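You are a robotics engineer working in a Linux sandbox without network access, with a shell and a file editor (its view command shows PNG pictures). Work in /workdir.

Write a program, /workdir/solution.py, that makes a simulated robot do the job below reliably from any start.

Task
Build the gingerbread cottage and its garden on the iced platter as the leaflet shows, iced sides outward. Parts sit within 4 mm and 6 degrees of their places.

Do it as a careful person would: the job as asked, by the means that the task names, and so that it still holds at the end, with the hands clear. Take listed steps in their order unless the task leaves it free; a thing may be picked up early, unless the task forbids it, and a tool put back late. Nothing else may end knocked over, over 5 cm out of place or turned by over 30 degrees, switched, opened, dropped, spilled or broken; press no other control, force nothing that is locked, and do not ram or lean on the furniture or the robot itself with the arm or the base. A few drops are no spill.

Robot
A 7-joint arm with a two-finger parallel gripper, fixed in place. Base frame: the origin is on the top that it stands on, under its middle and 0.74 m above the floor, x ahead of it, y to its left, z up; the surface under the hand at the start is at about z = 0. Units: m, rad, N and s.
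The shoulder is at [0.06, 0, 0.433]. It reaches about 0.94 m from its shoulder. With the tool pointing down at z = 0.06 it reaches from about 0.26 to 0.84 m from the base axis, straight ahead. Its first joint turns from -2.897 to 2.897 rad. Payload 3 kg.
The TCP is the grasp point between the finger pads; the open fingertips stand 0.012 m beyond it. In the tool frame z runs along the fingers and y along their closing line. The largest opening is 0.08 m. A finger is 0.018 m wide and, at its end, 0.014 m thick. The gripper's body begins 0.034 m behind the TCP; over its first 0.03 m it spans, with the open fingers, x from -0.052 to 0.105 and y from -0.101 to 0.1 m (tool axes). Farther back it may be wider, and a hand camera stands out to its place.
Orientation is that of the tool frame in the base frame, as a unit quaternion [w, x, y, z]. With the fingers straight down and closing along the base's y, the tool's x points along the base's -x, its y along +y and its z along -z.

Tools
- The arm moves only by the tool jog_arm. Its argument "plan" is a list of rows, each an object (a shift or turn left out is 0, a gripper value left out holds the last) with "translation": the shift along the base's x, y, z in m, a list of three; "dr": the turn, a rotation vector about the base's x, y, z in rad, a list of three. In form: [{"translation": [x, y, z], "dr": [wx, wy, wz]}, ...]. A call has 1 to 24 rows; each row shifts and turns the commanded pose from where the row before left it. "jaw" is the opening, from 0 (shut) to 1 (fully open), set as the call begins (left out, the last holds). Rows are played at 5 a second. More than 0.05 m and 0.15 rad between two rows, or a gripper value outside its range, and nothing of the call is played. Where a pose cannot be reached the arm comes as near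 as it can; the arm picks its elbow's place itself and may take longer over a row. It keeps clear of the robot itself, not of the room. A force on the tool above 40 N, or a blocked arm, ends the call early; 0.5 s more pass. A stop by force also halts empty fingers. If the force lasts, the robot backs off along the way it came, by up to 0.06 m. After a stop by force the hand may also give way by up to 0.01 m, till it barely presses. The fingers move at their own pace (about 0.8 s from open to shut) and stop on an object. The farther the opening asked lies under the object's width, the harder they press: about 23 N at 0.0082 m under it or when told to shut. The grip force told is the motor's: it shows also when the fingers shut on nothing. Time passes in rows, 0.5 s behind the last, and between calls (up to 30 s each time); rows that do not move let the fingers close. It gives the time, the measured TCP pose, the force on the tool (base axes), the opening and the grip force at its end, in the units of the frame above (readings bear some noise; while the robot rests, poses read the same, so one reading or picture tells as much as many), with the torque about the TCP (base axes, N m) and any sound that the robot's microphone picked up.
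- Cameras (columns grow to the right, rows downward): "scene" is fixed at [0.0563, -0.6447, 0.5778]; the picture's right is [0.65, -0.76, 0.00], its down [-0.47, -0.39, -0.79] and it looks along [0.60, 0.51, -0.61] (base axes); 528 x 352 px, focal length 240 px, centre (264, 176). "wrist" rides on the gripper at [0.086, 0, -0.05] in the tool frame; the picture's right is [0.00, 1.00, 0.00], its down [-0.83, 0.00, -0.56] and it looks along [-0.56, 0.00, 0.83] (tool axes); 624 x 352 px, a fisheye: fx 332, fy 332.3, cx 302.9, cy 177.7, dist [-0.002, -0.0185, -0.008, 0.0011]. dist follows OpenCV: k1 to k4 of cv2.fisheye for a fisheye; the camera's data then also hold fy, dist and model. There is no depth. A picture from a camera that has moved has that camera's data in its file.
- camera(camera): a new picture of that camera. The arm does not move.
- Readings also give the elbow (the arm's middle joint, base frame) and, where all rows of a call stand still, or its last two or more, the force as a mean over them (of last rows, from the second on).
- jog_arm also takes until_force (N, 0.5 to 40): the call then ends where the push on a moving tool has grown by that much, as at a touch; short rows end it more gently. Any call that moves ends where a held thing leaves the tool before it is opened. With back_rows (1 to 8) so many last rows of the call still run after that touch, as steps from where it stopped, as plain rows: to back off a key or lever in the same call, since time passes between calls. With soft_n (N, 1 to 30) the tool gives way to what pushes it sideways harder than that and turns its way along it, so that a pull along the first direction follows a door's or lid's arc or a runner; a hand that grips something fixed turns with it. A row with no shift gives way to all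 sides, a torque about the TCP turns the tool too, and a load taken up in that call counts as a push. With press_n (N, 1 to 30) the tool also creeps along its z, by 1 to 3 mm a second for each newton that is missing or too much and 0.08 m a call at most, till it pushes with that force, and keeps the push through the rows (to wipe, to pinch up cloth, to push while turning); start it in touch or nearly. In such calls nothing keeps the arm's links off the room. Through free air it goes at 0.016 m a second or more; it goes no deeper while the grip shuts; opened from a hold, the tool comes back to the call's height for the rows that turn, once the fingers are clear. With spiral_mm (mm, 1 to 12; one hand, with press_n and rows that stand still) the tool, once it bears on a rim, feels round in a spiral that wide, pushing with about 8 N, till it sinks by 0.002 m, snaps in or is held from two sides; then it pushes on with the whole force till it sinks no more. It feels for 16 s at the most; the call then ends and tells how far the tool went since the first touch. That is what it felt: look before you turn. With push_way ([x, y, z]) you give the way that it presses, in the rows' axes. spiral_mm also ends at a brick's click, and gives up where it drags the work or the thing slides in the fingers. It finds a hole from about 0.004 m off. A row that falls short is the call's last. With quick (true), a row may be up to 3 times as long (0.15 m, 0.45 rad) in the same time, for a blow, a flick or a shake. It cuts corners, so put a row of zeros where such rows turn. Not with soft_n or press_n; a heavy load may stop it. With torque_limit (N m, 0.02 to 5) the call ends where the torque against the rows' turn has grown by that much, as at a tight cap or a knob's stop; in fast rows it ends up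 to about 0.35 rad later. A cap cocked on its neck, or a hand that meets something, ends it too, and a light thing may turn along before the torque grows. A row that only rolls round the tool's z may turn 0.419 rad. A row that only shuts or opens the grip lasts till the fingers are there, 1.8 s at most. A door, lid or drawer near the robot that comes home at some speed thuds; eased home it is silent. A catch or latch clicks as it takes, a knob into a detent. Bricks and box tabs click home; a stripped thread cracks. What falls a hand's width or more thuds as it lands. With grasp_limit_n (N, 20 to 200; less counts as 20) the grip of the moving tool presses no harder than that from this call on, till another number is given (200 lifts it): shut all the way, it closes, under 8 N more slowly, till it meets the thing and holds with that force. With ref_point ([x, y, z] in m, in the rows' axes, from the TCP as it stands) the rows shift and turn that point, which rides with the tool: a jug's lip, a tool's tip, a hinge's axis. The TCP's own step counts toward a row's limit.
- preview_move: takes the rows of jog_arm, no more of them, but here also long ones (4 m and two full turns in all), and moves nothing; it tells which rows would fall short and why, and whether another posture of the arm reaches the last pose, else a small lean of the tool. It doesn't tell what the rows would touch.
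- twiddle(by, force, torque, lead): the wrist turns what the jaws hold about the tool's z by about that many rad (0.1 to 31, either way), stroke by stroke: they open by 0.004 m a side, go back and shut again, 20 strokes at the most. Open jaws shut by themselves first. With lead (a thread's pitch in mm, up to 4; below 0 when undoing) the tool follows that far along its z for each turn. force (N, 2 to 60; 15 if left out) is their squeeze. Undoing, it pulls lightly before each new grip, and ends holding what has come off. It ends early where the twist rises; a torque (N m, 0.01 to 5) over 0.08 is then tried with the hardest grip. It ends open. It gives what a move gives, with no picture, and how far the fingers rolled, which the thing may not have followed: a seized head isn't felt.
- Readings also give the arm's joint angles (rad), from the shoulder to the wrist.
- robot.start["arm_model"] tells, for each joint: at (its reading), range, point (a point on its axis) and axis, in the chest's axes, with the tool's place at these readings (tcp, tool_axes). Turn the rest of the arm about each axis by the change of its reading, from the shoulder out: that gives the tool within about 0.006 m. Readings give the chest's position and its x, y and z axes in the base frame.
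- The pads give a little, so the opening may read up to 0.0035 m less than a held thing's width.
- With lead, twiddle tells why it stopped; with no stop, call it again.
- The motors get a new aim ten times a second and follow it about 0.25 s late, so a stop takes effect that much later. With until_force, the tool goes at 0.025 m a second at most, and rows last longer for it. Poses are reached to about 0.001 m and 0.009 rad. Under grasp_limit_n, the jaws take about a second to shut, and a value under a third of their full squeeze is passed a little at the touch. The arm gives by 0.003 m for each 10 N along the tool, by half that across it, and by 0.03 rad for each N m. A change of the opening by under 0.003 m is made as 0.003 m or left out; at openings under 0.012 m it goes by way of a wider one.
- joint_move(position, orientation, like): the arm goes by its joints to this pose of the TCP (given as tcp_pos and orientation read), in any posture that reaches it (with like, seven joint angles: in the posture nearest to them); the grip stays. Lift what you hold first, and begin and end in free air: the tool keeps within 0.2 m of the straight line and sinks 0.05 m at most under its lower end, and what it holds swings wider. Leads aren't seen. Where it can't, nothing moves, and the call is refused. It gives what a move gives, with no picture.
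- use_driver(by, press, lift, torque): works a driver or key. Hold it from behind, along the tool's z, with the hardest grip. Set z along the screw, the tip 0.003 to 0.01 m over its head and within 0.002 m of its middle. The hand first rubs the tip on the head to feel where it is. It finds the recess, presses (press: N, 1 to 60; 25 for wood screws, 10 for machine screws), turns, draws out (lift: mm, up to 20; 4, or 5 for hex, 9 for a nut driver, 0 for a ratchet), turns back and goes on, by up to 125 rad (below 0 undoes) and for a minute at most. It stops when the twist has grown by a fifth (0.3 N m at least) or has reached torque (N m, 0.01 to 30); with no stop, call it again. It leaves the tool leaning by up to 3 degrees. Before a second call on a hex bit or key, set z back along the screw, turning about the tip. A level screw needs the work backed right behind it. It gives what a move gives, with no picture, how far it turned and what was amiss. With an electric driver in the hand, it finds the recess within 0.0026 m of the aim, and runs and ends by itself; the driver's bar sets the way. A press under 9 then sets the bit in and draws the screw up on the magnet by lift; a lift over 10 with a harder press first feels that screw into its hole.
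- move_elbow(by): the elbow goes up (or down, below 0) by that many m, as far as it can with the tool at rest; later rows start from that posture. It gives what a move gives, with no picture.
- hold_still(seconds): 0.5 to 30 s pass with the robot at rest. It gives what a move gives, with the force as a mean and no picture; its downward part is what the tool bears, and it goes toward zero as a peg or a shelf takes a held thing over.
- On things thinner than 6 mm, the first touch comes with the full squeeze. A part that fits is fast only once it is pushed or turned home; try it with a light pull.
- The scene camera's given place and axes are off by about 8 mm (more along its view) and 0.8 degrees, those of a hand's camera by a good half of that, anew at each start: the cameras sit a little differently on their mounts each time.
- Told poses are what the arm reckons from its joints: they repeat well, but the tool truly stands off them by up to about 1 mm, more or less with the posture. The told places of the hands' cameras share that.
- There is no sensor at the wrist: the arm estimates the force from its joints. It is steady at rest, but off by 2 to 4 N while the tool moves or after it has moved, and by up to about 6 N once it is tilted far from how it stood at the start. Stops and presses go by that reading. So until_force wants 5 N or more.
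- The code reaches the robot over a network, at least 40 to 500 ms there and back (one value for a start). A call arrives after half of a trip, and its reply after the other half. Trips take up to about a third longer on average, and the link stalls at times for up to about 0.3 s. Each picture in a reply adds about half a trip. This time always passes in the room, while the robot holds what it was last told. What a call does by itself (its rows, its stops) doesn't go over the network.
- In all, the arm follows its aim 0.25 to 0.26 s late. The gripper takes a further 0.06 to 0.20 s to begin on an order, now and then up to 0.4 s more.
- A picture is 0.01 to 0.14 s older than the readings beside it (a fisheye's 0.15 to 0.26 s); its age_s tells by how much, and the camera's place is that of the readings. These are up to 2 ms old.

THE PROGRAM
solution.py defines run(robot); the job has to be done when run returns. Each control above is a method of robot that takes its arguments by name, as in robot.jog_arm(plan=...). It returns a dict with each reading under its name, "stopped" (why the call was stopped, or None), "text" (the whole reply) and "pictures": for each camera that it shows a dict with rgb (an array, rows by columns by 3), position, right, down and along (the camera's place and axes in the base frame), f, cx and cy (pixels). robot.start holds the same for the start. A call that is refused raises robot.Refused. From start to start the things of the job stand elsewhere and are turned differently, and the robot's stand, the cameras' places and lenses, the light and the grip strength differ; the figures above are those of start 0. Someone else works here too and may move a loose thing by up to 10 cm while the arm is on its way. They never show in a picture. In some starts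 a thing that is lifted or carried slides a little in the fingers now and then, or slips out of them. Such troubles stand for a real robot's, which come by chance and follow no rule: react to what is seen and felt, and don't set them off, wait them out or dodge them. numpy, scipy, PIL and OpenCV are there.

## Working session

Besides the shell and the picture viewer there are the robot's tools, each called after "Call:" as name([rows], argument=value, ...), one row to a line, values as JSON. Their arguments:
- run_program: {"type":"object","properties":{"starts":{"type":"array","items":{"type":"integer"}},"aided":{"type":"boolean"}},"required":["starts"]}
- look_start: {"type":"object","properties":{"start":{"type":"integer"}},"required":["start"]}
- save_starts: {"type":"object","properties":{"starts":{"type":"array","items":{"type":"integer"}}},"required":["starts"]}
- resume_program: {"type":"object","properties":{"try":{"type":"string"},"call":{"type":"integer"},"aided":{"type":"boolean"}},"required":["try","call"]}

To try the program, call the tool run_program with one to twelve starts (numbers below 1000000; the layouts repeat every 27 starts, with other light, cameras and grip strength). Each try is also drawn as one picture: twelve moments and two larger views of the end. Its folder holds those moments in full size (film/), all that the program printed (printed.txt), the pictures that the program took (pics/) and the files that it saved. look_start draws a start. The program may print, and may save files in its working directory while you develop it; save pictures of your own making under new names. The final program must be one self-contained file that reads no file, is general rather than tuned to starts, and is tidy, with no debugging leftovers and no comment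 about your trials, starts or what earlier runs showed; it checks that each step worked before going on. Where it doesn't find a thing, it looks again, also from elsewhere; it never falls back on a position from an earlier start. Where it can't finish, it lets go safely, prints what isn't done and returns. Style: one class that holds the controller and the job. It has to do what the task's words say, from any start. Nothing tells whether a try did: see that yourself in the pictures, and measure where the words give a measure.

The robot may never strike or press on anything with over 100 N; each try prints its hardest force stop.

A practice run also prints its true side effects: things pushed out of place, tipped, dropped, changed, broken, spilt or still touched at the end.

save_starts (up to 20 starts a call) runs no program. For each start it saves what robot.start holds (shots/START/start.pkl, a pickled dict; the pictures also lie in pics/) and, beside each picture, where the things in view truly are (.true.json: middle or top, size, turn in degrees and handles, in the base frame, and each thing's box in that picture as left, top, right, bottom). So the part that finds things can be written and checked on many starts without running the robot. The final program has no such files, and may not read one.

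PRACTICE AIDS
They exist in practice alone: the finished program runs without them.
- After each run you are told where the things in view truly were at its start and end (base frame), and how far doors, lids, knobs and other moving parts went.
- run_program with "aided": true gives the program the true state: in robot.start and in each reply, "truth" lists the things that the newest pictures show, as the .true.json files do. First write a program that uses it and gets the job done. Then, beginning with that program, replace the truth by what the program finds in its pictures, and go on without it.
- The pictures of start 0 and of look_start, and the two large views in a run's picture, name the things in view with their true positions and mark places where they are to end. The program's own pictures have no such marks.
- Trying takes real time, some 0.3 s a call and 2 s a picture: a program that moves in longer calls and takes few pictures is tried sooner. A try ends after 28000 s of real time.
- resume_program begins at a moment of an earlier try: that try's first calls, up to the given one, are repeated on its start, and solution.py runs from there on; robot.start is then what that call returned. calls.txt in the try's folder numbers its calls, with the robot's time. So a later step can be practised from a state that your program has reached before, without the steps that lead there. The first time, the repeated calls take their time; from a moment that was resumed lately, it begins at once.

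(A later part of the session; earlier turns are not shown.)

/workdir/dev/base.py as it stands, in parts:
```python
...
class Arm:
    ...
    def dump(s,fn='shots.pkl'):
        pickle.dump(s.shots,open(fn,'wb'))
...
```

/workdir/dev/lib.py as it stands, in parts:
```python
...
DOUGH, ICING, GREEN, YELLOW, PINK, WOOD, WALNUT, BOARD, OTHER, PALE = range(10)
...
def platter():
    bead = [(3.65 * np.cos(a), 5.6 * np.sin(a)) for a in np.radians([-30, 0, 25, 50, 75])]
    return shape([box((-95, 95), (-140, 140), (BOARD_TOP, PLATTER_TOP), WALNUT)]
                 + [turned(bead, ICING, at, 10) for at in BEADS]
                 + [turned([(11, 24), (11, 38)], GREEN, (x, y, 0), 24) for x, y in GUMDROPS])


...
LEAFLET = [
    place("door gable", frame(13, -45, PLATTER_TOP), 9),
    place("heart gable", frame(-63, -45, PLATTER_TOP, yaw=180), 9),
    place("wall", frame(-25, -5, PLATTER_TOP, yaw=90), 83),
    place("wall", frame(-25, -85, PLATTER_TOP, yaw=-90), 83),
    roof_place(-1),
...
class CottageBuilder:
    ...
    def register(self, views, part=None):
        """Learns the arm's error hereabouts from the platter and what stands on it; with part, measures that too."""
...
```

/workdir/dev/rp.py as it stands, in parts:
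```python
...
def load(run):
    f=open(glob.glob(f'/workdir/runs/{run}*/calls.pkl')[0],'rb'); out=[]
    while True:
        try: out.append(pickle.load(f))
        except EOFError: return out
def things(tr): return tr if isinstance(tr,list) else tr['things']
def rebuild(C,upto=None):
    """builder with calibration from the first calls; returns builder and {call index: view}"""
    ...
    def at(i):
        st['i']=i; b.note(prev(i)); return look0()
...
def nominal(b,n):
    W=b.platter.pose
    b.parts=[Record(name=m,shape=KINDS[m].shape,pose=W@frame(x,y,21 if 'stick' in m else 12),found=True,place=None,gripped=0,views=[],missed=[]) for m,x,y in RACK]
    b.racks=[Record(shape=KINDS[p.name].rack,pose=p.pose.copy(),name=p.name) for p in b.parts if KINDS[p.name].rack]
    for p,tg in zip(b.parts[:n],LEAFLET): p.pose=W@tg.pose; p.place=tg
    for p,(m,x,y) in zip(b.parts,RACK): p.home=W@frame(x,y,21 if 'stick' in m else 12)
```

View /workdir/v.png

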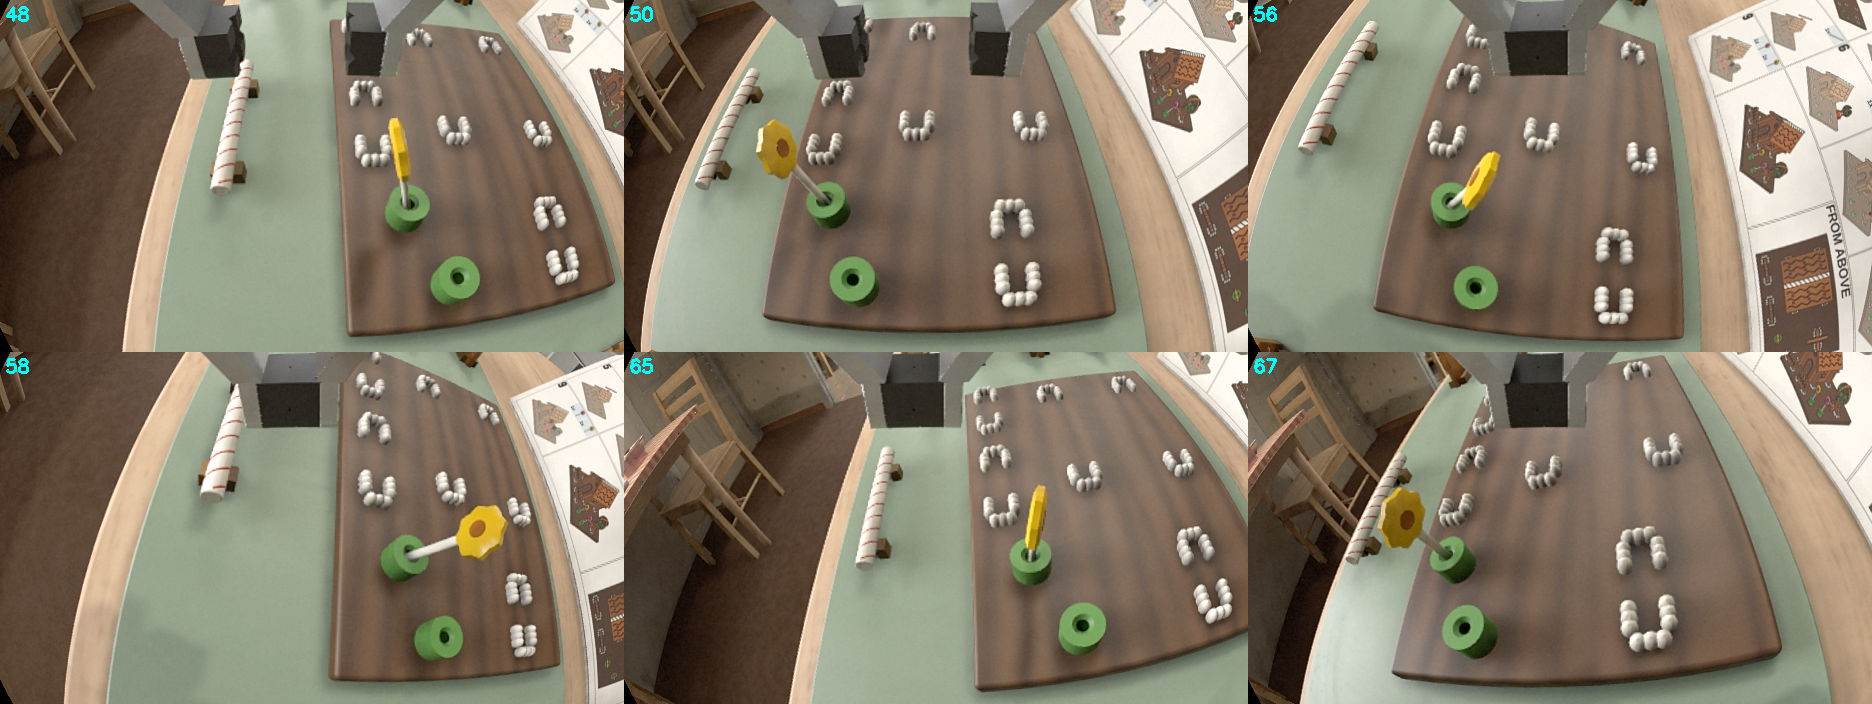

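```bash
cd /workdir; cat src/b_cam.py | sed -n 60,184p
```

```text
    return depth, owner, colour


def render(view, bodies, step=2):
    """What the model expects at every step-th pixel."""
    rows, columns = view.rgb.shape[:2]
    pixels = np.stack(np.meshgrid(np.arange(0, columns, step), np.arange(0, rows, step)), -1)
    layers = cast(view.pose[:3, 3], rays_of(view, pixels.reshape(-1, 2)), bodies)
    return [layer.reshape(pixels.shape[:2]) for layer in layers]


def ramp(value, low, high):
    return np.clip((value - low) / (high - low), 0, 1)


def classify(view, board_colour):
    """Adds to a view how much each pixel looks like each colour of the kit, judged against the board.

    BOARD and PALE tell dough and icing from the board by hue alone, which also holds in the shade;
    WALNUT tells dough from the dark platter by brightness too, which also holds where it gleams.
    """
    view.tone = (cv2.GaussianBlur(np.float32(view.rgb), (0, 0), 0.7) + 2) / np.float32(board_colour + 2)
    red, blue = (np.log(view.tone[..., k] / view.tone[..., 1]) for k in (0, 2))
    green = ramp(-red, 0.02, 0.2) * ramp(-blue, 0.1, 0.35)
    foliage = np.minimum(cv2.dilate(green, np.ones((7, 7))), ramp(-blue, 0.15, 0.35))
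    view.like = {BOARD: np.maximum(ramp(red, 0.08, 0.33), foliage), PALE: ramp(red + blue, 0.05, 0.22), GREEN: green,
                 DOUGH: np.maximum(ramp(red, 0.46, 0.58) * ramp(-blue, 0.18, 0.38), foliage),
                 ICING: ramp(-red, -0.45, -0.3) * ramp(np.log(view.tone[..., 2]), -0.5, 0.7),
                 YELLOW: ramp(-blue, 0.5, 0.85) * ramp(-red, -0.56, -0.46) * ramp(red, 0.1, 0.25),
                 PINK: ramp(red, 0.45, 0.65) * ramp(blue, 0.12, 0.3)}
    view.like[WALNUT] = view.like[DOUGH] / 2 + 1.4 * ramp(np.log(view.tone[..., 0]), -1.6, 0.6)
    return view


def outline_of(view, body, bodies):
    """The body's silhouette points that stand out against what lies behind them."""
    eye = view.pose[:3, 3]
    edges = body.shape.edges @ body.pose[:3, :3].T
    sight = edges[:, 0] + body.pose[:3, 3] - eye
    keep = ((edges[:, 2] * sight).sum(1) * (edges[:, 3] * sight).sum(1) < 0) & (body.shape.colours < WOOD)
    edges, sight, colours = edges[keep], sight[keep], body.shape.colours[keep]
    normal = np.cross(edges[:, 1], unit(sight))
    keep = (norm(normal, axis=1) > 0.25) & in_picture(view, project(view, eye + sight))
    edges, sight, colours, normal = edges[keep], sight[keep], colours[keep], unit(normal[keep])
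    normal *= np.sign((normal * (edges[:, 2] + edges[:, 3])).sum(1))[:, None]
    distance = norm(sight, axis=1)
    aside = normal * distance[:, None] / view.focal[0]
    depth, _, colour = cast(eye, unit(np.r_[sight - 0.3 * aside, sight + 2 * aside]), bodies)
    depth, behind = depth.reshape(2, -1), colour.reshape(2, -1)[1]
    keep = (depth[0] > distance - 10) & (depth[1] > distance - 0.5) & (behind != colours)
    colours = np.select([(colours == DOUGH) & np.isin(behind, (BOARD, WALNUT)), (colours == ICING) & (behind == BOARD)], [behind, PALE], colours)
    return eye + sight[keep], normal[keep], edges[keep, 1], colours[keep]


def match_outline(view, body, bodies, reach):
    """Looks for the silhouette in the picture, up to reach pixels across it."""
    points, normal, tangent, colours = outline_of(view, body, bodies)
    pixels = project(view, points)
    across = unit(project(view, points + 0.1 * tangent) - pixels)[:, ::-1] * [1, -1]
    scale = ((project(view, points + 0.1 * normal) - pixels) * across).sum(1) / 0.1
    across, scale = across * np.sign(scale)[:, None], abs(scale)
    steps = np.arange(-reach - 2, reach + 2.01, 0.5)
    lines = pixels[:, None] + steps[:, None] * across[:, None]
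    like = np.zeros(lines.shape[:2])
    for colour in np.unique(colours):
        like[colours == colour] = read(view.like[colour], lines[colours == colour])
    tone = np.stack([read(view.tone[..., k], lines) for k in range(3)], -1)
    drop = np.clip(like[:, :-6] - like[:, 6:], 0, 1)
    sharp = norm(tone[:, 2:-4] - tone[:, 4:-2], axis=-1) * np.minimum(drop, 0.4)
    steps = steps[3:-3]
    best = np.clip((drop * np.sqrt(sharp) * np.exp(-0.5 * (steps / reach) ** 2)).argmax(1), 2, len(steps) - 3)
    rows = np.arange(len(best))
    best = np.clip(best - 2 + sharp[rows[:, None], best[:, None] + np.arange(-2, 3)].argmax(1), 1, len(steps) - 2)
    a, b, c = (sharp[rows, best + k] for k in (-1, 0, 1))
    offset = steps[best] + np.clip(0.25 * (a - c) / np.minimum(a - 2 * b + c, -1e-9), -0.5, 0.5)
    found = (drop[rows, best] > 0.25) & (b >= a) & (b >= c)
    return Record(points=points[found], normal=normal[found], scale=scale[found], offset=offset[found],
                  expected=len(points), all=pixels)


def hand_in(view):
    return Record(shape=view.fingers, pose=view.pose @ view.to_tool)


def fit(views, free, scenery, reaches=(6, 4, 3, 2), drift=(1.0, 0.002)):
    """Moves the free bodies till their silhouettes lie on the pictures' edges.

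    free lists (body, slack): the body may give by about slack (mm and rad along its own axes).
    Each view may give by drift, as the arm's told pose is a little off.  Notes in each body how
    many of its silhouette points should show, and how many and what share of them then lie on an edge.
    """
    first_view = 6 * len(free)
    slack = np.concatenate([give for _, give in free] + [np.repeat(drift, 3)] * len(views))
    total = np.zeros(len(slack))
    for reach in reaches:
        rows, offsets = [], []
        for k, view in enumerate(views):
            bodies = scenery + [body for body, _ in free] + [hand_in(view)]
            for i, (body, _) in enumerate(free):
                seen = match_outline(view, body, bodies, reach)
                pull = seen.normal * seen.scale[:, None]

                def moving(axes, about):
                    return np.c_[pull @ axes, np.cross(seen.points - about, pull) @ axes]

                row = np.zeros((len(pull), len(slack)))
                row[:, 6 * i:6 * i + 6] = moving(body.pose[:3, :3], centre_of(body))
                row[:, first_view + 6 * k:first_view + 6 * k + 6] = -moving(view.pose[:3, :3], view.pose[:3, 3])
                rows.append(row)
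                offsets.append(seen.offset)
        rows, offsets = np.concatenate(rows) * slack, np.concatenate(offsets)
        step = np.zeros(len(slack))
        for spread in np.geomspace(reach, max(0.6, reach / 5), 8):
            weighted = rows.T / (1 + ((offsets - rows @ step) / spread) ** 2) ** 2 / 2
            step = np.linalg.solve(weighted @ rows + np.eye(len(slack)), weighted @ offsets - total)
        total += step
        step = (step * slack).reshape(-1, 6)
        for (body, _), move in zip(free, step):
            body.pose = body.pose @ twist(move, body.shape.centre)
        for view, move in zip(views, step[len(free):]):
            view.pose = view.pose @ twist(move)
    for body, _ in free:
        seen = [match_outline(view, body, scenery + [b for b, _ in free] + [hand_in(view)], 3) for view in views]
        body.matched, body.expected = sum((abs(s.offset) < np.maximum(1.2, 0.6 * s.scale)).sum() for s in seen), sum(s.expected for s in seen)
        body.share = body.matched / max(1, body.expected)
```

```bash
cd /workdir/dev; export OMP_NUM_THREADS=1; cat > t85.py <<'E'
from rp import *
import sys
out=[]
for run,half in (('047_start308',3.3),('047_start319',2.9),('048_start308',3.3),('048_start319',2.9),('053_start311',2.7)):
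    C=load(run); b=rebuild(C); nominal(b,0); part=b.parts[11]; W=b.platter.pose; G=W@LEAFLET[11].pose
    cams=[i for i in b.cams if i>44]; 
    while cams:
        if len(cams)<2: break
        if cams[1]-cams[0]>4: cams.pop(0); continue
        pair=[cams.pop(0),cams.pop(0)]
        r=next(C[i][2] for i in range(pair[1],0,-1) if not isinstance(C[i][2],str) and 'truth' in C[i][2] and any('yellow' in t['name'] for t in things(C[i][2]['truth'])))
        t=[t for t in things(r['truth']) if 'yellow' in t['name']][0]
        views=[b.at(i) for i in pair]
        part.found=False; b.register(views); part.found=True
        out.append((run,pair,G,t,[dict(pose=v.pose,like=v.like[YELLOW].astype(np.float16),**{k:getattr(v,k) for k in v.__dict__ if k not in('like','tone','pose','fingers')}) for v in views]))
pickle.dump(out,open('/workdir/dev/lolli.pkl','wb')); print(len(out), out[0][4][0].keys())
E
time python3 t85.py; sed -n 1,58p ../src/b_cam.py
```

```text
114 dict_keys(['pose', 'like', 'told', 'rgb', 'focal', 'middle', 'lens', 'hand', 'to_tool'])


# ---------------------------------------------------------------- pictures

def make_view(picture, mount):
    """A hand camera picture with its lens and its pose, corrected by the camera's mounting error."""
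    u, _, v = np.linalg.svd(np.array([picture["right"], picture["down"], picture["along"]]).T)
    told = frame(*np.array(picture["position"]) * 1000)
    told[:3, :3] = u @ v
    return Record(told=told, pose=told @ mount, rgb=np.asarray(picture["rgb"]),
                  focal=np.array([picture["f"], picture.get("fy", picture["f"])]),
                  middle=np.array([picture["cx"], picture["cy"]]), lens=np.r_[np.array(picture["dist"])[::-1], 1])


def project(view, points):
    local = (points - view.pose[:3, 3]) @ view.pose[:3, :3]
    radius = np.maximum(np.hypot(local[..., 0], local[..., 1]), 1e-9)
    angle = np.minimum(np.arctan2(radius, local[..., 2]), 1.45)
    return local[..., :2] * (angle * np.polyval(view.lens, angle * angle) / radius)[..., None] * view.focal + view.middle


def rays_of(view, pixels):
    flat = (pixels - view.middle) / view.focal
    angle = bent = norm(flat, axis=-1)
    for _ in range(6):
        angle = bent / np.polyval(view.lens, np.minimum(angle, 1.45) ** 2)
    return np.concatenate([unit(flat) * np.sin(angle)[..., None], np.cos(angle)[..., None]], -1) @ view.pose[:3, :3].T


def in_picture(view, pixels, border=3):
    return ((pixels > border) & (pixels < np.array(view.rgb.shape[1::-1]) - 1 - border)).all(-1)


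def read(image, pixels):
    return ndimage.map_coordinates(image, [pixels[..., 1], pixels[..., 0]], float, order=1, mode="nearest")


def cast(eye, rays, bodies):
    """Distance to, body index of and colour of what each ray meets first."""
    depth, owner, colour = np.full(len(rays), np.inf), np.full(len(rays), -1), np.full(len(rays), OTHER)

    def passing(origin, directions, ball):
        toward = ball.centre - origin
        return np.flatnonzero(directions @ toward > np.sqrt(toward @ toward - ball.radius ** 2)
                              if norm(toward) > ball.radius else np.ones(len(directions), bool))

    for index, body in enumerate(bodies):
        origin, local = carry_points(inv(body.pose), eye), rays @ body.pose[:3, :3]
        near = passing(origin, local, body.shape)
        local = local[near]
        for piece in body.shape.solids if len(near) else []:
            some = passing(origin, local, piece)
            if len(some):
                rate = local[some] @ piece.planes[:, :3].T
                reach = -(piece.planes[:, :3] @ origin + piece.planes[:, 3]) / np.where(rate == 0, 1e-12, rate)
                enter, leave = np.where(rate < 0, reach, 0).max(1), np.where(rate >= 0, reach, np.inf).min(1)
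                hit = (enter < leave) & (enter < depth[near[some]])
                which = near[some[hit]]
real	0m34.534s
user	0m33.559s
sys	0m0.856s
```

```bash
cd /workdir; wc -l src/*.py; cat src/mk.sh; ls dev runs | head -200
```

```text
   236 src/a_head.py
   184 src/b_cam.py
   127 src/c_kit.py
   155 src/c_search.py
   804 src/d_class.py
    76 src/e_dev.py
     4 src/e_run.py
    18 src/x0.py
    21 src/x1.py
    49 src/x10.py
    25 src/x11.py
    50 src/x12.py
    22 src/x13.py
    44 src/x14.py
    43 src/x15.py
    21 src/x16.py
    45 src/x17.py
    43 src/x2.py
    54 src/x3.py
    46 src/x4.py
     9 src/x5.py
    40 src/x6.py
    33 src/x7.py
    18 src/x8.py
    34 src/x9.py
    63 src/xx.py
  2264 total
cd /workdir/src; cat a_head.py b_cam.py c_kit.py c_search.py d_class.py > ../dev/lib.py; cat ../dev/lib.py ${1:-e_dev.py} $2 > ../solution.py; python3 -c "import ast;ast.parse(open('/workdir/solution.py').read())"
dev:
a.txt
b.txt
ba0.py
ba1.py
ba2.py
ba3.py
base.py
c1.txt
c2.txt
cal4.pkl
cal4b.pkl
cam.py
cases
col.py
col2.py
cover.py
d1.txt
d2.txt
data.py
drops.py
drops_1.pkl
drops_2.pkl
dump.py
e1.py
e2.py
e3.py
e4.py
ed.py
edge.py
held.pkl
jm.py
kin.py
lg.py
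lg.sh
lib.py
lib_old.py
lolli.pkl
mont.py
plot.py
reach.py
rect.py
rp.py
sb.py
slide.py
slips.py
sm.py
sm.sh
t1.py
t10.py
t11.py
t12.py
t13.py
t14.py
t15.py
t16.py
t17.py
t18.py
t19.py
t2.py
t20.py
t21.py
t22.py
t23.py
t24.py
t25.py
t26.py
t27.pkl
t27.py
t28.py
t29.py
t3.py
t30.py
t31.py
t32.py
t33.py
t34.py
t35.py
t36.py
t37.py
t38.py
t39.py
t4.py
t40.py
t41.py
t42.py
t43.py
t44.py
t45.py
t46.py
t5.py
t50.py
t51.py
t52.py
t53.py
t54.py
t55.py
t56.py
t57.py
t58.py
t6.py
t60.py
t61.py
t62.py
t63.py
t64.py
t65.py
t66.py
t67.py
t68.py
t69.py
t7.py
t70.py
t71.py
t72.py
t73.py
t74.py
t75.py
t76.py
t77.py
t78.py
t79.py
t8.py
t80.py
t81.py
t82.py
t83.py
t84.py
t85.py
t9.py
z1.py

runs:
002_start1
004_start0
005_start4
006_start0
007_start1
007_start2
007_start4
007_start9
008_start2
009_start2
010_start1
010_start10
010_start22
010_start3
010_start5
010_start9
011_start0
012_start1
012_start2
012_start4
013_start10
013_start11
013_start12
013_start14
013_start22
013_start23
013_start3
013_start5
013_start6
013_start7
013_start8
013_start9
014_start9
015_start0
015_start10
015_start11
015_start14
015_start2
015_start22
015_start23
015_start4
015_start5
015_start9
016_start23
017_start23
018_start23
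019_start23
020_start23
021_start11
022_start0
022_start10
022_start11
022_start14
022_start2
022_start22
022_start23
022_start4
022_start9
023_start0
024_start22
025_start2
026_start2
027_start2
028_start2
029_start0
029_start1
029_start10
```

```bash
cd /workdir; cat src/d_class.py
```

```text
# ---------------------------------------------------------------- the controller and the job

class Dropped(Exception):
    """The held part has left the fingers."""


class Stuck(Exception):
    """A move or a grip did not work out; the step may be tried again."""


FIXED = np.zeros(6)
LOOSE = np.array([4, 4, 4, 0.07, 0.07, 0.07])
TRIES = 16  # actions that one step of the leaflet may take
PATIENCE = 4  # how often the same trouble may come up in one step
GRIPS = 4  # how many grips a lollipop bears
BACK = 45.0  # how far the hand draws back to be clear of a part
SAG = 16.0  # room kept under a carried part, in case it slides in the fingers
COMFORT = 520.0  # distance from the shoulder's axis at which the hand turns most freely


def slack_of(part, upright):
    return LOOSE * (1, 1, 0.02 if upright and KINDS[part.name].rack else 1, not upright, not upright, 1)


class CottageBuilder:
    def __init__(self, robot):
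        self.robot = robot
        self.rng = np.random.default_rng(0)
        self.mount = np.eye(4)  # the hand camera's true pose in its told frame
        self.offset = np.zeros(3)  # from the tool's told place to where the camera's told place puts it
        self.arm_error = np.eye(4)  # takes the told pose of the tool to its true one, hereabouts
        self.platter = self.leaflet = self.held = self.board_colour = None
        self.furniture, self.racks, self.parts = [], [], []
        start, model = robot.start, robot.start["arm_model"]
        chest = frame(*np.array(start["chest position"]) * 1000)
        chest[:3, :3] = np.array(start["chest axes"]).T
        self.home_joints, self.limits = np.array(model["at"]), np.array(model["range"])
        self.pivots = carry_points(chest, np.array(model["point"]) * 1000)
        self.axes = unit(np.array(model["axis"]) @ chest[:3, :3].T)
        self.crosses = np.array([np.cross(np.eye(3), axis) for axis in self.axes])
        self.home_tool = frame(*np.array(model["tcp"]) * 1000)
        self.home_tool[:3, :3] = np.array(model["tool_axes"]).T
        self.home_tool = chest @ self.home_tool
        self.note(start)
        self.camera_to_tool = inv(make_view(start["pictures"]["wrist"], self.mount).told) @ self.told

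    # ------------------------------------------------------------ the arm's geometry

    def forward(self, joints):
        """The tool's pose, and a point on and the direction of each joint's axis."""
        angles = (joints - self.home_joints)[:, None, None]
        turns = np.eye(3) + np.sin(angles) * self.crosses + (1 - np.cos(angles)) * self.crosses @ self.crosses
        link, points, axes = np.eye(4), np.empty((7, 3)), np.empty((7, 3))
        for i in range(7):
            points[i], axes[i] = link[:3, :3] @ self.pivots[i] + link[:3, 3], link[:3, :3] @ self.axes[i]
            link[:3, :3] = link[:3, :3] @ turns[i]
            link[:3, 3] = points[i] - link[:3, :3] @ self.pivots[i]
        return link @ self.home_tool, points, axes

    def inverse(self, pose, joints):
        """Joint angles near the given ones for a pose, and how far they keep from their limits (rad)."""
        low, high = self.limits.T
        for count in range(60):
            tool, points, axes = self.forward(joints)
            error = np.r_[(pose[:3, 3] - tool[:3, 3]) / 1000, 0.3 * cv2.Rodrigues(pose[:3, :3] @ tool[:3, :3].T)[0].ravel()]
            jacobian = np.r_[np.cross(axes, tool[:3, 3] - points).T / 1000, 0.3 * axes.T]
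            pseudo = jacobian.T @ inv(jacobian @ jacobian.T + 1e-4 * np.eye(6))
            ease = -0.6 * ((2 * joints - low - high) / (high - low)) ** 7 - 0.1 * joints * (np.arange(7) == 2)
            step = pseudo @ error + (ease - pseudo @ jacobian @ ease) * (count < 50)
            if abs(step).max() < 1e-3:
                break
            joints = np.clip(joints + step * min(1, 0.4 / abs(step).max()), low, high)
        elbow_bend, elbow_swing = joints[3] - 0.47, 1 - abs(joints[2])
        return joints, min((joints - low).min(), (high - joints).min(), elbow_bend, elbow_swing) if norm(error) < 1e-3 else -1

    def posture(self, pose):
        heading = np.arctan2(pose[1, 3], pose[0, 3] - self.pivots[0, 0])
        return max((self.inverse(pose, np.array([heading, 0.3, 0, 2, 0, 0.8, roll])) for roll in (-2.6, -0.8, 1)),
                   key=lambda found: found[1])

    def reachable(self, pose, spare=0.08):
        joints, margin = self.posture(pose)
        return margin > spare and self.arm_room(joints) > 5

    # ------------------------------------------------------------ keeping clear

    def scenery(self, without=None):
        return self.furniture + self.racks + [p for p in self.parts if p.found and p is not self.held and p is not without]

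    def obstacles(self, without=None):
        return self.scenery(without) + ([self.leaflet] if self.leaflet else [])

    def room(self, tool, enough, opening=None, without=None, laden=False):
        """How far the hand at that pose (if laden, with what it holds) is from everything else, up to enough."""
        movers = [Record(shape=fingers(round(min(80, opening or self.opening))), pose=tool), Record(shape=PALM, pose=tool)]
        if laden and self.held:
            movers += [Record(shape=self.held.shape, pose=shifted(tool @ self.held.in_hand, -UP * sag)) for sag in (0, SAG)]
        return clearance(movers, self.obstacles(without), enough)

    def arm_room(self, joints):
        points = self.forward(joints)[1]
        links = [Record(shape=ARM_LINK, pose=frame(*(points[5] + (points[3] - points[5]) * k))) for k in (0, 0.25, 0.5)]
        return clearance(links, self.obstacles(), 20)

    def route(self, start, goal, spin=0.0):
        """Poses from start to goal, turning by about spin, and no higher than it takes to clear everything."""
        swing = Rotation.from_rotvec(turn_between(start, goal))
        yaw = 2 * np.arctan2(*swing.as_quat()[2:])
        yaw += 2 * np.pi * np.round((spin - yaw) / (2 * np.pi))
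        lean = (Rotation.from_rotvec(-yaw * UP) * swing).as_rotvec()
        count = int(max(1, np.ceil(max(norm(goal[:2, 3] - start[:2, 3]) / 15, abs(yaw) / 0.12, norm(lean) / 0.1))))
        margin = 12 if not self.held else 30 if self.held.slid else 9
        poses = []
        for share in np.linspace(0, 1, count + 1):
            pose = twist(np.r_[0, 0, 0, share * yaw * UP]) @ twist(np.r_[0, 0, 0, share * lean]) @ start
            pose[:3, 3] = np.r_[(start + share * (goal - start))[:2, 3], min(start[2, 3], goal[2, 3])]
            while (room := self.room(pose, margin, laden=True)) < margin:
                pose[2, 3] += max(3, margin - room)
            poses.append(pose)
        heights = ndimage.maximum_filter1d([pose[2, 3] for pose in poses], 3)
        heights[0], heights[-1] = max(heights[0], start[2, 3]), max(heights[-1], goal[2, 3])
        heights = np.minimum(np.maximum.accumulate(heights), np.maximum.accumulate(heights[::-1])[::-1])
        for pose, height in zip(poses, heights):
            pose[2, 3] = height
        return poses + [goal]

    # ------------------------------------------------------------ moving

    def note(self, reply):
        self.aim = self.told = frame(*np.array(reply["tcp_pos"]) * 1000 + self.offset)
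        self.told[:3, :3] = Rotation.from_quat(np.roll(reply["orientation"], -1)).as_matrix()
        self.joints, self.opening, self.squeeze = np.array(reply["joint angles"]), reply["opening"] * 1000, reply["gripper_force"]

    @property
    def tool(self):
        return self.arm_error @ self.told

    def grips(self, hold):
        return max(0.45 * hold.width, hold.width - 8) < self.opening < hold.width + 3.5 and self.squeeze > 0.8

    def act(self, control, **arguments):
        """Runs a control of the robot; tells whether it ran to its end."""
        try:
            reply = control(**arguments)
        except self.robot.Refused as refusal:
            raise Stuck(str(refusal)) from refusal
        self.note(reply)
        if self.held and not self.grips(self.held.grip):
            part, self.held = self.held, None
            back = (part.taken_from - self.tool)[:3, 3]
            part.pose, part.found = shifted(self.tool @ part.in_hand, back * min(1, 55 / norm(back))), False
            raise Dropped("it slipped from the fingers")
        return not reply["stopped"]

    def follow(self, poses, step=40, **options):
        """Takes the tool through the poses at up to step mm a row; tells whether nothing stopped it."""
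        rows, aim = [], self.aim
        for pose in poses:
            pose = inv(self.arm_error) @ pose
            move = motion(aim, pose)
            if abs(move).max() > 1e-6:
                count = int(np.ceil(max(norm(move[:3]) / step, norm(move[3:]) / min(0.14, step / 100))))
                rows += [{"translation": list(move[:3] / count / 1000), "dr": list(move[3:] / count)}] * count
            aim = pose
        rows += [{}] * (1 if rows else 3)
        if not all(self.act(self.robot.jog_arm, plan=rows[i:i + 24], **options) for i in range(0, len(rows), 24)):
            return False
        distance, angle = gap(self.told, aim)
        if distance < 1.5 and angle < 0.8:  # the joints' own play is not worth chasing in full
            self.aim = twist(0.6 * motion(self.told, aim), self.told[:3, 3]) @ self.told
        return True

    def set_jaws(self, opening):
        if abs(min(opening, 80) - self.opening) > 3:
            self.follow([], jaw=min(1.0, opening / 80))

    def slide_to(self, goal, spin=0.0):
        self.follow(self.route(self.tool, goal, spin), 20 if self.held else 40)
        distance, angle = gap(self.tool, goal)
        return distance < 5 and angle < 3

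    def perch(self, pose, joints, height):
        """A pose well above the given one that the same posture reaches, and its joint angles."""
        pose = shifted(pose, UP * max(0, height - pose[2, 3]))
        outward = pose[:2, 3] - self.pivots[0, :2]
        for radius in np.linspace(max(norm(outward), 330), COMFORT, 12):
            pose[:2, 3] = self.pivots[0, :2] + unit(outward) * radius
            found, margin = self.inverse(pose, joints)
            if margin > 0.06:
                break
        return pose, found

    def hop(self, joints, splits=3):
        """Goes to these joint angles, in shorter moves where a long one is refused."""
        pose = self.forward(joints)[0]
        try:
            self.act(self.robot.joint_move, position=list(pose[:3, 3] / 1000), like=list(joints),
                     orientation=list(np.roll(Rotation.from_matrix(pose[:3, :3]).as_quat(), 1)))
        except Stuck:
            if not splits:
                raise
            self.hop((self.joints + joints) / 2, splits - 1)
            self.hop(joints, splits - 1)

    def swing_to(self, goal, joints):
        """Goes up, changes the arm's posture by its joints and comes down at the goal."""
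        for count, height in product((2, 3, 5), range(230, 520, 55)):
            (start, first), (_, last) = self.perch(self.tool, self.joints, height), self.perch(goal, joints, height)
            stops = [self.perch(self.forward(angles)[0], angles, height)[1] for angles in np.linspace(first, last, count)[1:-1]] + [last]
            if all(self.room(self.forward(angles)[0], 35, laden=True) >= 35
                   for leg in zip([first] + stops, stops) for angles in np.linspace(*leg, 13)):
                if gap(self.tool, start)[0] > 5:
                    self.slide_to(start)
                for stop in stops:
                    self.hop(stop)
                break
        return self.slide_to(goal)

    def joints_for(self, goal):
        """Joint angles for a pose: near the present ones, unless another posture has much more to spare."""
        (joints, margin), (near, near_margin) = self.posture(goal), self.inverse(goal, self.joints)
        return near if near_margin > min(0.25, margin - 0.05) else joints

    def travel(self, goal):
        """Takes the hand to a pose in free air."""
        joints = self.joints_for(goal)
        change = joints - self.joints
        if (self.held or abs(change).max() < 0.8) and self.slide_to(goal, change[0] + change[2] - change[6]):
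            return
        if not self.swing_to(goal, joints):
            raise Stuck("the hand did not get to where it should")

    # ------------------------------------------------------------ looking

    def look(self):
        view = make_view(self.robot.camera(camera="wrist")["pictures"]["wrist"], self.mount)
        view.fingers, view.hand, view.to_tool = fingers(round(self.opening)), self.told, inv(view.pose) @ self.told
        return view if self.board_colour is None else classify(view, self.board_colour)

    def look_from(self, eye, target):
        """A picture of target from eye, or from as near to it as the arm gets."""
        outward = eye[:2] - self.pivots[0, :2]
        for pull in np.linspace(0, 1, 9):
            at = eye + np.r_[unit(outward) * (COMFORT - norm(outward)), 60] * pull
            along, options = unit(target - at), []
            for heading in np.radians([0, 90, 180, 270]):
                right = unit(np.cross(self.platter.pose[:3, :2] @ [np.cos(heading), np.sin(heading)], along))
                camera = frame(*at)
                camera[:3, :3] = np.array([right, np.cross(along, right), along]).T
                tool = camera @ self.camera_to_tool
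                if tool[2, 2] < -0.72 and self.room(tool, 25) >= 25 and self.reachable(tool, 0.2):
                    options.append(tool)
            if options:
                with suppress(Stuck):
                    self.travel(min(options, key=lambda tool: norm(self.joints_for(tool) - self.joints)))
                break
        return self.look()

    def on_platter(self, *point):
        return carry_points(self.platter.pose, point)

    def find_platter(self):
        """Looks down from several places till the platter's beads show."""
        self.follow([shifted(self.tool, UP * max(0, 400 - self.tool[2, 3]))], jaw=0.3)
        for radius, heading in product((500, 380, 620), (10, 45, -25, 80, -60)):
            self.travel(frame(yaw=heading) @ frame(radius, 0, 420, pitch=205))
            view = self.look()
            score, pose = spot_platter(view)
            if score > 0.35:
                colour = board_colour_in(view, pose)
                found = sight_platter(classify(view, colour), pose)
                if found.share > 0.4 and found.matched > 150:
                    self.platter, self.board_colour = found, colour
                    return
        raise Stuck("the iced platter was not found")

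    def calibrate(self):
        """Finds how the camera sits on the hand, and the platter's exact pose, from views all round it."""
        rough = self.platter.pose
        rough = frame(*rough[:2, 3], 0, np.degrees(np.arctan2(rough[1, 0], rough[0, 0])))
        self.furniture = [self.platter, Record(shape=shape([box((-120, 200), (-390, 390), (0, BOARD_TOP), BOARD, 8)]), pose=rough),
< truncated lines 284-540 >
...o and away from the part at these spots with that grip; each spot keeps the answers."""
        tests = (lambda tool: self.has_room(part, tool, hold.width + 9),
                 lambda tool: self.reachable(tool) and self.reachable(tool @ frame(z=-BACK), 0.05))
        for (stage, test), spot in product(enumerate(tests), spots):
            if (hold, stage) not in spot.holds:
                spot.holds[hold, stage] = test(spot.pose @ hold.pose)
            if not spot.holds[hold, stage]:
                return False
        return True

    def transfer(self, part, start, holds, goals):
        """The best and most upright of the grips that takes a part from start to one of the goals, and that goal; or None."""
        options = [(hold.cost + round((start.pose[2] + goal.pose[2]) @ hold.pose[:, 2], 1), hold, goal) for hold in holds
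                   if start.pose[2] @ hold.pose[:, 2] < -0.3 for goal in goals if goal.pose[2] @ hold.pose[:, 2] < -0.3]
        return next(((hold, goal) for _, hold, goal in sorted(options, key=lambda option: option[0])
                     if self.can_hold(part, hold, start, goal)), None)

    def goals(self, part, target):
        turn = self.platter.pose[:3, :3]
        return [place(part.name, self.platter.pose @ target.pose @ frame(yaw=yaw), target.depth, turn @ target.way, target.above)
                for yaw in (0, 180)[:1 + KINDS[part.name].two_faced]]

    def rests(self, part):
        """The ways in which a part can stand in the free racks, or else lie where it was found."""
        if not KINDS[part.name].rack:
            yield place(part.name, part.home, 5)
        taken = [centre_of(p)[:2] for p in self.parts if p.found and p is not part]
        free = [rack for rack in self.racks if rack.shape is KINDS[part.name].rack
                and all(norm(spot - rack.pose[:2, 3]) > 30 for spot in taken)]
        yaws = range(0, 360, 30 if KINDS[part.name].rack is HOLDER else 180)
        for rack, roll, yaw in product(sorted(free, key=lambda rack: gap(rack.pose, part.pose)[0]), KINDS[part.name].rolls, yaws):
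            corners = carry_points(frame(roll=roll), part.shape.corners)
            seat = frame(0, -(corners[:, 1].min() + corners[:, 1].max()) / 2, -corners[:, 2].min(), roll=roll)
            yield place(part.name, rack.pose @ frame(yaw=yaw) @ seat, rack.shape.high[2])

    def beds(self, part):
        """Level spots on the board, the platter or empty racks where a part can lie flat, the nearer ones first."""
        eye = self.on_platter(0, 0, 1e4)
        rays = unit(self.on_platter(*product(range(-190, 205, 3), range(-460, 460, 3), [0])) - eye)
        depth, owner, _ = cast(eye, rays, self.obstacles(part))
        ground = eye + rays * depth[:, None] + np.outer(owner >= len(self.furniture + self.racks), 50 * UP)
        flat = frame(pitch=-90 * np.sign(part.pose[2, 0])) @ frame(*-part.shape.cloud.mean(0))
        spots = [self.platter.pose @ frame(*spot) for spot in product(range(-80, 161, 20), range(-330, 331, 30), [0], range(0, 360, 30))]
        compass = [[1, 1, 0, -1, -1, -1, 0, 1], [0, 1, 1, 1, 0, -1, -1, -1]]
        for spot in sorted(spots, key=lambda spot: norm(spot[:3, 3] - centre_of(part)) + self.rng.uniform(0, 150)):
            near = ground[(abs(ground[:, :2] - spot[:2, 3]) < part.shape.radius).all(1)]
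            under = near[depth_inside(part.shape.solids, carry_points(inv(spot @ flat), near) * (0, 1, 1)) > -3]
            top = under[:, 2].max()
            if top < 40 and ((under[under[:, 2] > top - 2.5, :2] - spot[:2, 3]) @ compass).max(0).min() > 10:
                yield place(part.name, shifted(spot @ flat, UP * (top + 4 - spot[2, 3])), 3)

    def to_bed(self, part, here, holds, ends):
        """A grip across the rim, and a clear spot to lay the part on from which a leaning grip raises it to one of the ends."""
        across = list(islice((hold for hold in holds if not hold.by_faces and self.can_hold(part, hold, here)), 30))
        side = np.sign(part.pose[2, 0])
        raising = list(islice((hold for hold in grips_of(part.name) if across and -0.85 < side * hold.pose[0, 2] < -0.5
                               and (side * carry_points(hold.pose, PALM.corners)[:, 0]).min() > -2
                               and any(self.can_hold(part, hold, end) for end in ends)), 3))
        for bed in self.beds(part) if raising else ():
            around = [place(part.name, shifted(bed.pose, off), 0) for off in product((3, -3), (3, -3), [0])]
            if any(self.can_hold(part, hold, *around) for hold in raising) and (found := self.transfer(part, here, across, [bed])):
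                return found

    def plan(self, part, goals):
        """A grip and where to take the part with it: to a goal, or else to a rack or a clear spot for a better grip."""
        here, grips = place(part.name, part.pose, 0), grips_of(part.name)
        if found := self.transfer(part, here, [hold for hold in KINDS[part.name].grips if hold not in part.missed], goals):
            return found
        holds = [hold for hold in grips if hold not in part.missed and self.has_room(part, part.pose @ hold.pose, hold.width + 9)]
        firm = [hold for hold in grips if hold.by_faces and hold.cost < 2]
        ends, passed, rests = goals, [], list(self.rests(part))
        while holds and ends:
            if found := self.transfer(part, here, holds, ends) or passed and self.to_bed(part, here, holds, passed + ends):
                return found
            passed += ends
            ends = [rest for rest in rests if rest not in passed and self.transfer(part, rest, firm, ends)]
        raise Stuck(f"no grip takes the {part.name} to its place")

    def pick(self, part, hold):
        tool = part.pose @ hold.pose
        self.set_jaws(hold.width + next((extra for extra in (18, 12) if self.has_room(part, tool, hold.width + extra)), 9))
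        self.travel(tool @ frame(z=-BACK))
        self.follow([tool], 5, until_force=10)
        if gap(self.tool, tool)[0] < 3:
            self.follow([], jaw=0, grasp_limit_n=20)
        part.views = []
        if not self.grips(hold):
            self.let_go(part, hold)
            part.found, part.place = False, None
            raise Stuck(f"the fingers did not close on the {part.name}")
        off = inv(self.tool) @ part.pose @ hold.pose
        part.in_hand = frame(off[0, 3], 0, off[2, 3], pitch=np.degrees(np.arctan2(off[0, 2], off[2, 2]))) @ inv(hold.pose)
        part.grip, part.place, part.taken_from, part.slid, self.held = hold, None, part.pose, False, part
        part.gripped += 1
        if self.hole_of(part) is not None:
            self.follow([shifted(self.tool, part.pose[:3, 2] * 18)], 3)
        lift = 6
        while lift < 100 and clearance([Record(shape=part.shape, pose=shifted(part.pose, UP * lift))], self.obstacles(), 5) < 5:
            lift += 2
        self.follow([shifted(tool, UP * lift)], 5)

    def let_go(self, part, hold):
        """Opens as far as there is room, so that the fingers do not drag the part, and draws back."""
        self.held = None
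        openings = [min(80, hold.width + extra) for extra in ((26, 20, 14, 8) if KINDS[part.name].rack is HOLDER else (8,))]
        self.follow([], jaw=next((wide for wide in openings if self.room(self.tool, 2, wide, part) > 1), openings[-1]) / 80)
        self.follow([self.tool @ frame(z=-BACK)], 8)

    def put(self, part, goal):
        """Lowers the held part into the goal, feeling for the way in where it catches, and lets go of it."""
        landing = goal.pose @ frame(*goal.above)
        across = landing[:3, 0]
        first, second = (np.cross(goal.way, across), across)[::1 if part.grip.by_faces else -1]
        first = landing[:3, 1] if goal.above.any() else first
        nudges = [first * k for k in (0, 1.2, -1.2, 2.4, -2.4)] + [second * k for k in (1.2, -1.2)]

        def tool(height, nudge=0.0):
            return shifted(landing, goal.way * height + nudge) @ inv(part.in_hand)

        height = goal.depth + SAG + 8
        self.travel(tool(height))
        for count, nudge in enumerate(nudges):
            if count < 2:
                self.register([self.look()])
            self.follow([tool(height, nudge)], 5)
            if height < 15 or self.follow([tool(10, nudge)], 3, until_force=10):
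                self.follow([tool(0, nudge)], 2, until_force=10)
            height = (self.tool - tool(0))[:3, 3] @ goal.way
            if height < (2.5 if goal.depth < 12 else 7):
                return self.settle(part, goal)
            part.slid = height > goal.depth + 3
            if part.slid:
                break
            height += 4
            self.follow([tool(height, nudge)], 2)
        self.follow([shifted(self.tool, goal.way * max(0, goal.depth + SAG + 8 - height))], 4)
        raise Stuck(f"the {part.name} slid in the fingers" if part.slid else f"the {part.name} does not go home")

    def settle(self, part, goal):
        """Lets go of a part that has got to its goal."""
        if goal.above.any():
            self.follow([goal.pose @ inv(part.in_hand)], 1, until_force=6)
        part.pose = self.tool @ part.in_hand
        if self.hole_of(part) is not None:
            self.balance(part, shifted(goal.pose @ inv(part.in_hand), UP * max(0, (part.pose - goal.pose)[2, 3] - 1)))
        self.let_go(part, part.grip)

    def balance(self, part, seat):
        """Presses a lollipop on the floor of its hole and eases the grip, so that it stays upright.

        One that leaned when it was taken is first trued against the hole's wall, and left standing there.
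        """
        aside = part.pose[:3, 1] * 1.6 * (part.taken_from[2, 2] < 0.999)
        if aside.any():
            self.follow([shifted(seat, 2 * UP - 1.6 * aside)], 1)
            self.follow([shifted(seat, 2 * UP + aside)], 1)
        self.follow([shifted(seat, aside - 1.2 * UP)], 1)
        self.held = None
        self.follow([], jaw=(self.opening + 2.8) / 80)
        self.follow([])

    def put_back(self, part):
        """Sets the held part down in its rack, or where it was taken from if the hand does not get there so."""
        homes = sorted((part.home, part.home @ frame(yaw=180)), key=lambda pose: gap(pose, part.taken_from)[1])
        home = next((pose for pose in homes if self.can_hold(part, part.grip, place(part.name, pose, 0))), part.taken_from)
        self.travel(shifted(home, UP * 55) @ inv(part.in_hand))
        self.follow([home @ inv(part.in_hand)], 2, until_force=10)
        part.pose, part.found = home, not part.slid
        self.let_go(part, part.grip)

    # ------------------------------------------------------------ the job

    def nearest_goal(self, part, target):
        return min(self.goals(part, target), key=lambda goal: gap(part.pose, goal.pose)[1])

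    def sits(self, part, target):
        distance, angle = gap(part.pose, self.nearest_goal(part, target).pose, part.shape.centre)
        return distance < 3 and angle < 4.5

    def in_the_way(self, part, target):
        """The uppermost other part that bars the way to one of the leaflet's places, if any."""
        goal = self.goals(part, target)[0]
        path = [Record(shape=part.shape, pose=shifted(goal.pose, goal.way * height)) for height in (6, 20, 45)]
        barring = [other for other in self.parts if other is not part and clearance(path, [other], 0) < -2.5]
        return max(barring, key=lambda other: centre_of(other)[2], default=None)

    def move(self, part, goals):
        hold, goal = self.plan(part, goals)
        planned = part.pose
        self.measure(part, hold)
        if gap(planned @ hold.pose, part.pose @ hold.pose)[0] > 5:
            raise Stuck(f"the {part.name} has shifted")
        part.missed.append(hold)
        self.pick(part, hold)
        self.put(part, goal)
        part.missed = []

    def advance(self, target):
        """Does the next thing that one of the leaflet's steps needs, and looks at what came of it."""
        if self.held:
            self.put_back(self.held)
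            self.review(self.views_round(0, 0))
            return
        for part in self.parts:
            if not part.found:
                self.find_again(part)
                return
        spot = self.on_platter(*target.pose[:3, 3])
        part = min((p for p in self.parts if p.name == target.name and not p.place),
                   key=lambda p: (norm(p.pose[:3, 3] - spot) > 30, gap(p.pose, p.home)[0] < 10, norm(centre_of(p)[:2])))
        if not self.sits(part, target):
            if other := self.in_the_way(part, target):
                self.move(other, list(self.rests(other)))
                self.inspect(other)
                return
            self.move(part, self.goals(part, target))
        part.place = target if self.sits(part, target) else None
        self.inspect(part)

    def open_steps(self):
        return [target for target in LEAFLET if not any(part.place is target for part in self.parts)]

    def next_steps(self):
        """The open steps, but for a lollipop that leans in its gumdrop and would break if it were gripped yet again."""
        spared = [part.name for part in self.parts if part.found and part is not self.held and part.gripped >= GRIPS
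                  and (floor := self.hole_of(part)) is not None and floor[2] > PLATTER_TOP - 5]
        return [target for target in self.open_steps() if target.name not in spared]

    def check_all(self):
        self.set_jaws(25)
        self.review(self.views_round(0, 0))
        for part in self.parts:
            if part.place and self.hole_of(part) is not None:
                self.inspect(part)

    def assemble(self):
        """Works through the leaflet's steps, always at the first one that is open, and checks the whole at the end."""
        tries, troubles = Counter(), Counter()
        while steps := self.next_steps():
            tries[steps[0]] += 1
            if tries[steps[0]] > TRIES:
                raise Stuck(f"the {steps[0].name} does not stay at its place")
            try:
                self.advance(steps[0])
                if not self.next_steps():
                    self.check_all()
            except (Dropped, Stuck) as trouble:
                troubles[steps[0], str(trouble)] += 1
                if troubles[steps[0], str(trouble)] == PATIENCE:
                    raise Stuck(str(trouble)) from trouble

    def build(self):
        try:
            self.find_platter()
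            self.survey(self.calibrate())
            self.assemble()
        except Stuck as trouble:
            print("Stopped:", trouble)
        with suppress(Dropped, Stuck):
            if self.held:
                self.put_back(self.held)
        with suppress(Dropped, Stuck):
            self.follow([shifted(self.tool, UP * max(0, 260 - self.tool[2, 3]))], 10)
        if self.open_steps():
            print("Not in place:", ", ".join(target.name for target in self.open_steps()))
```

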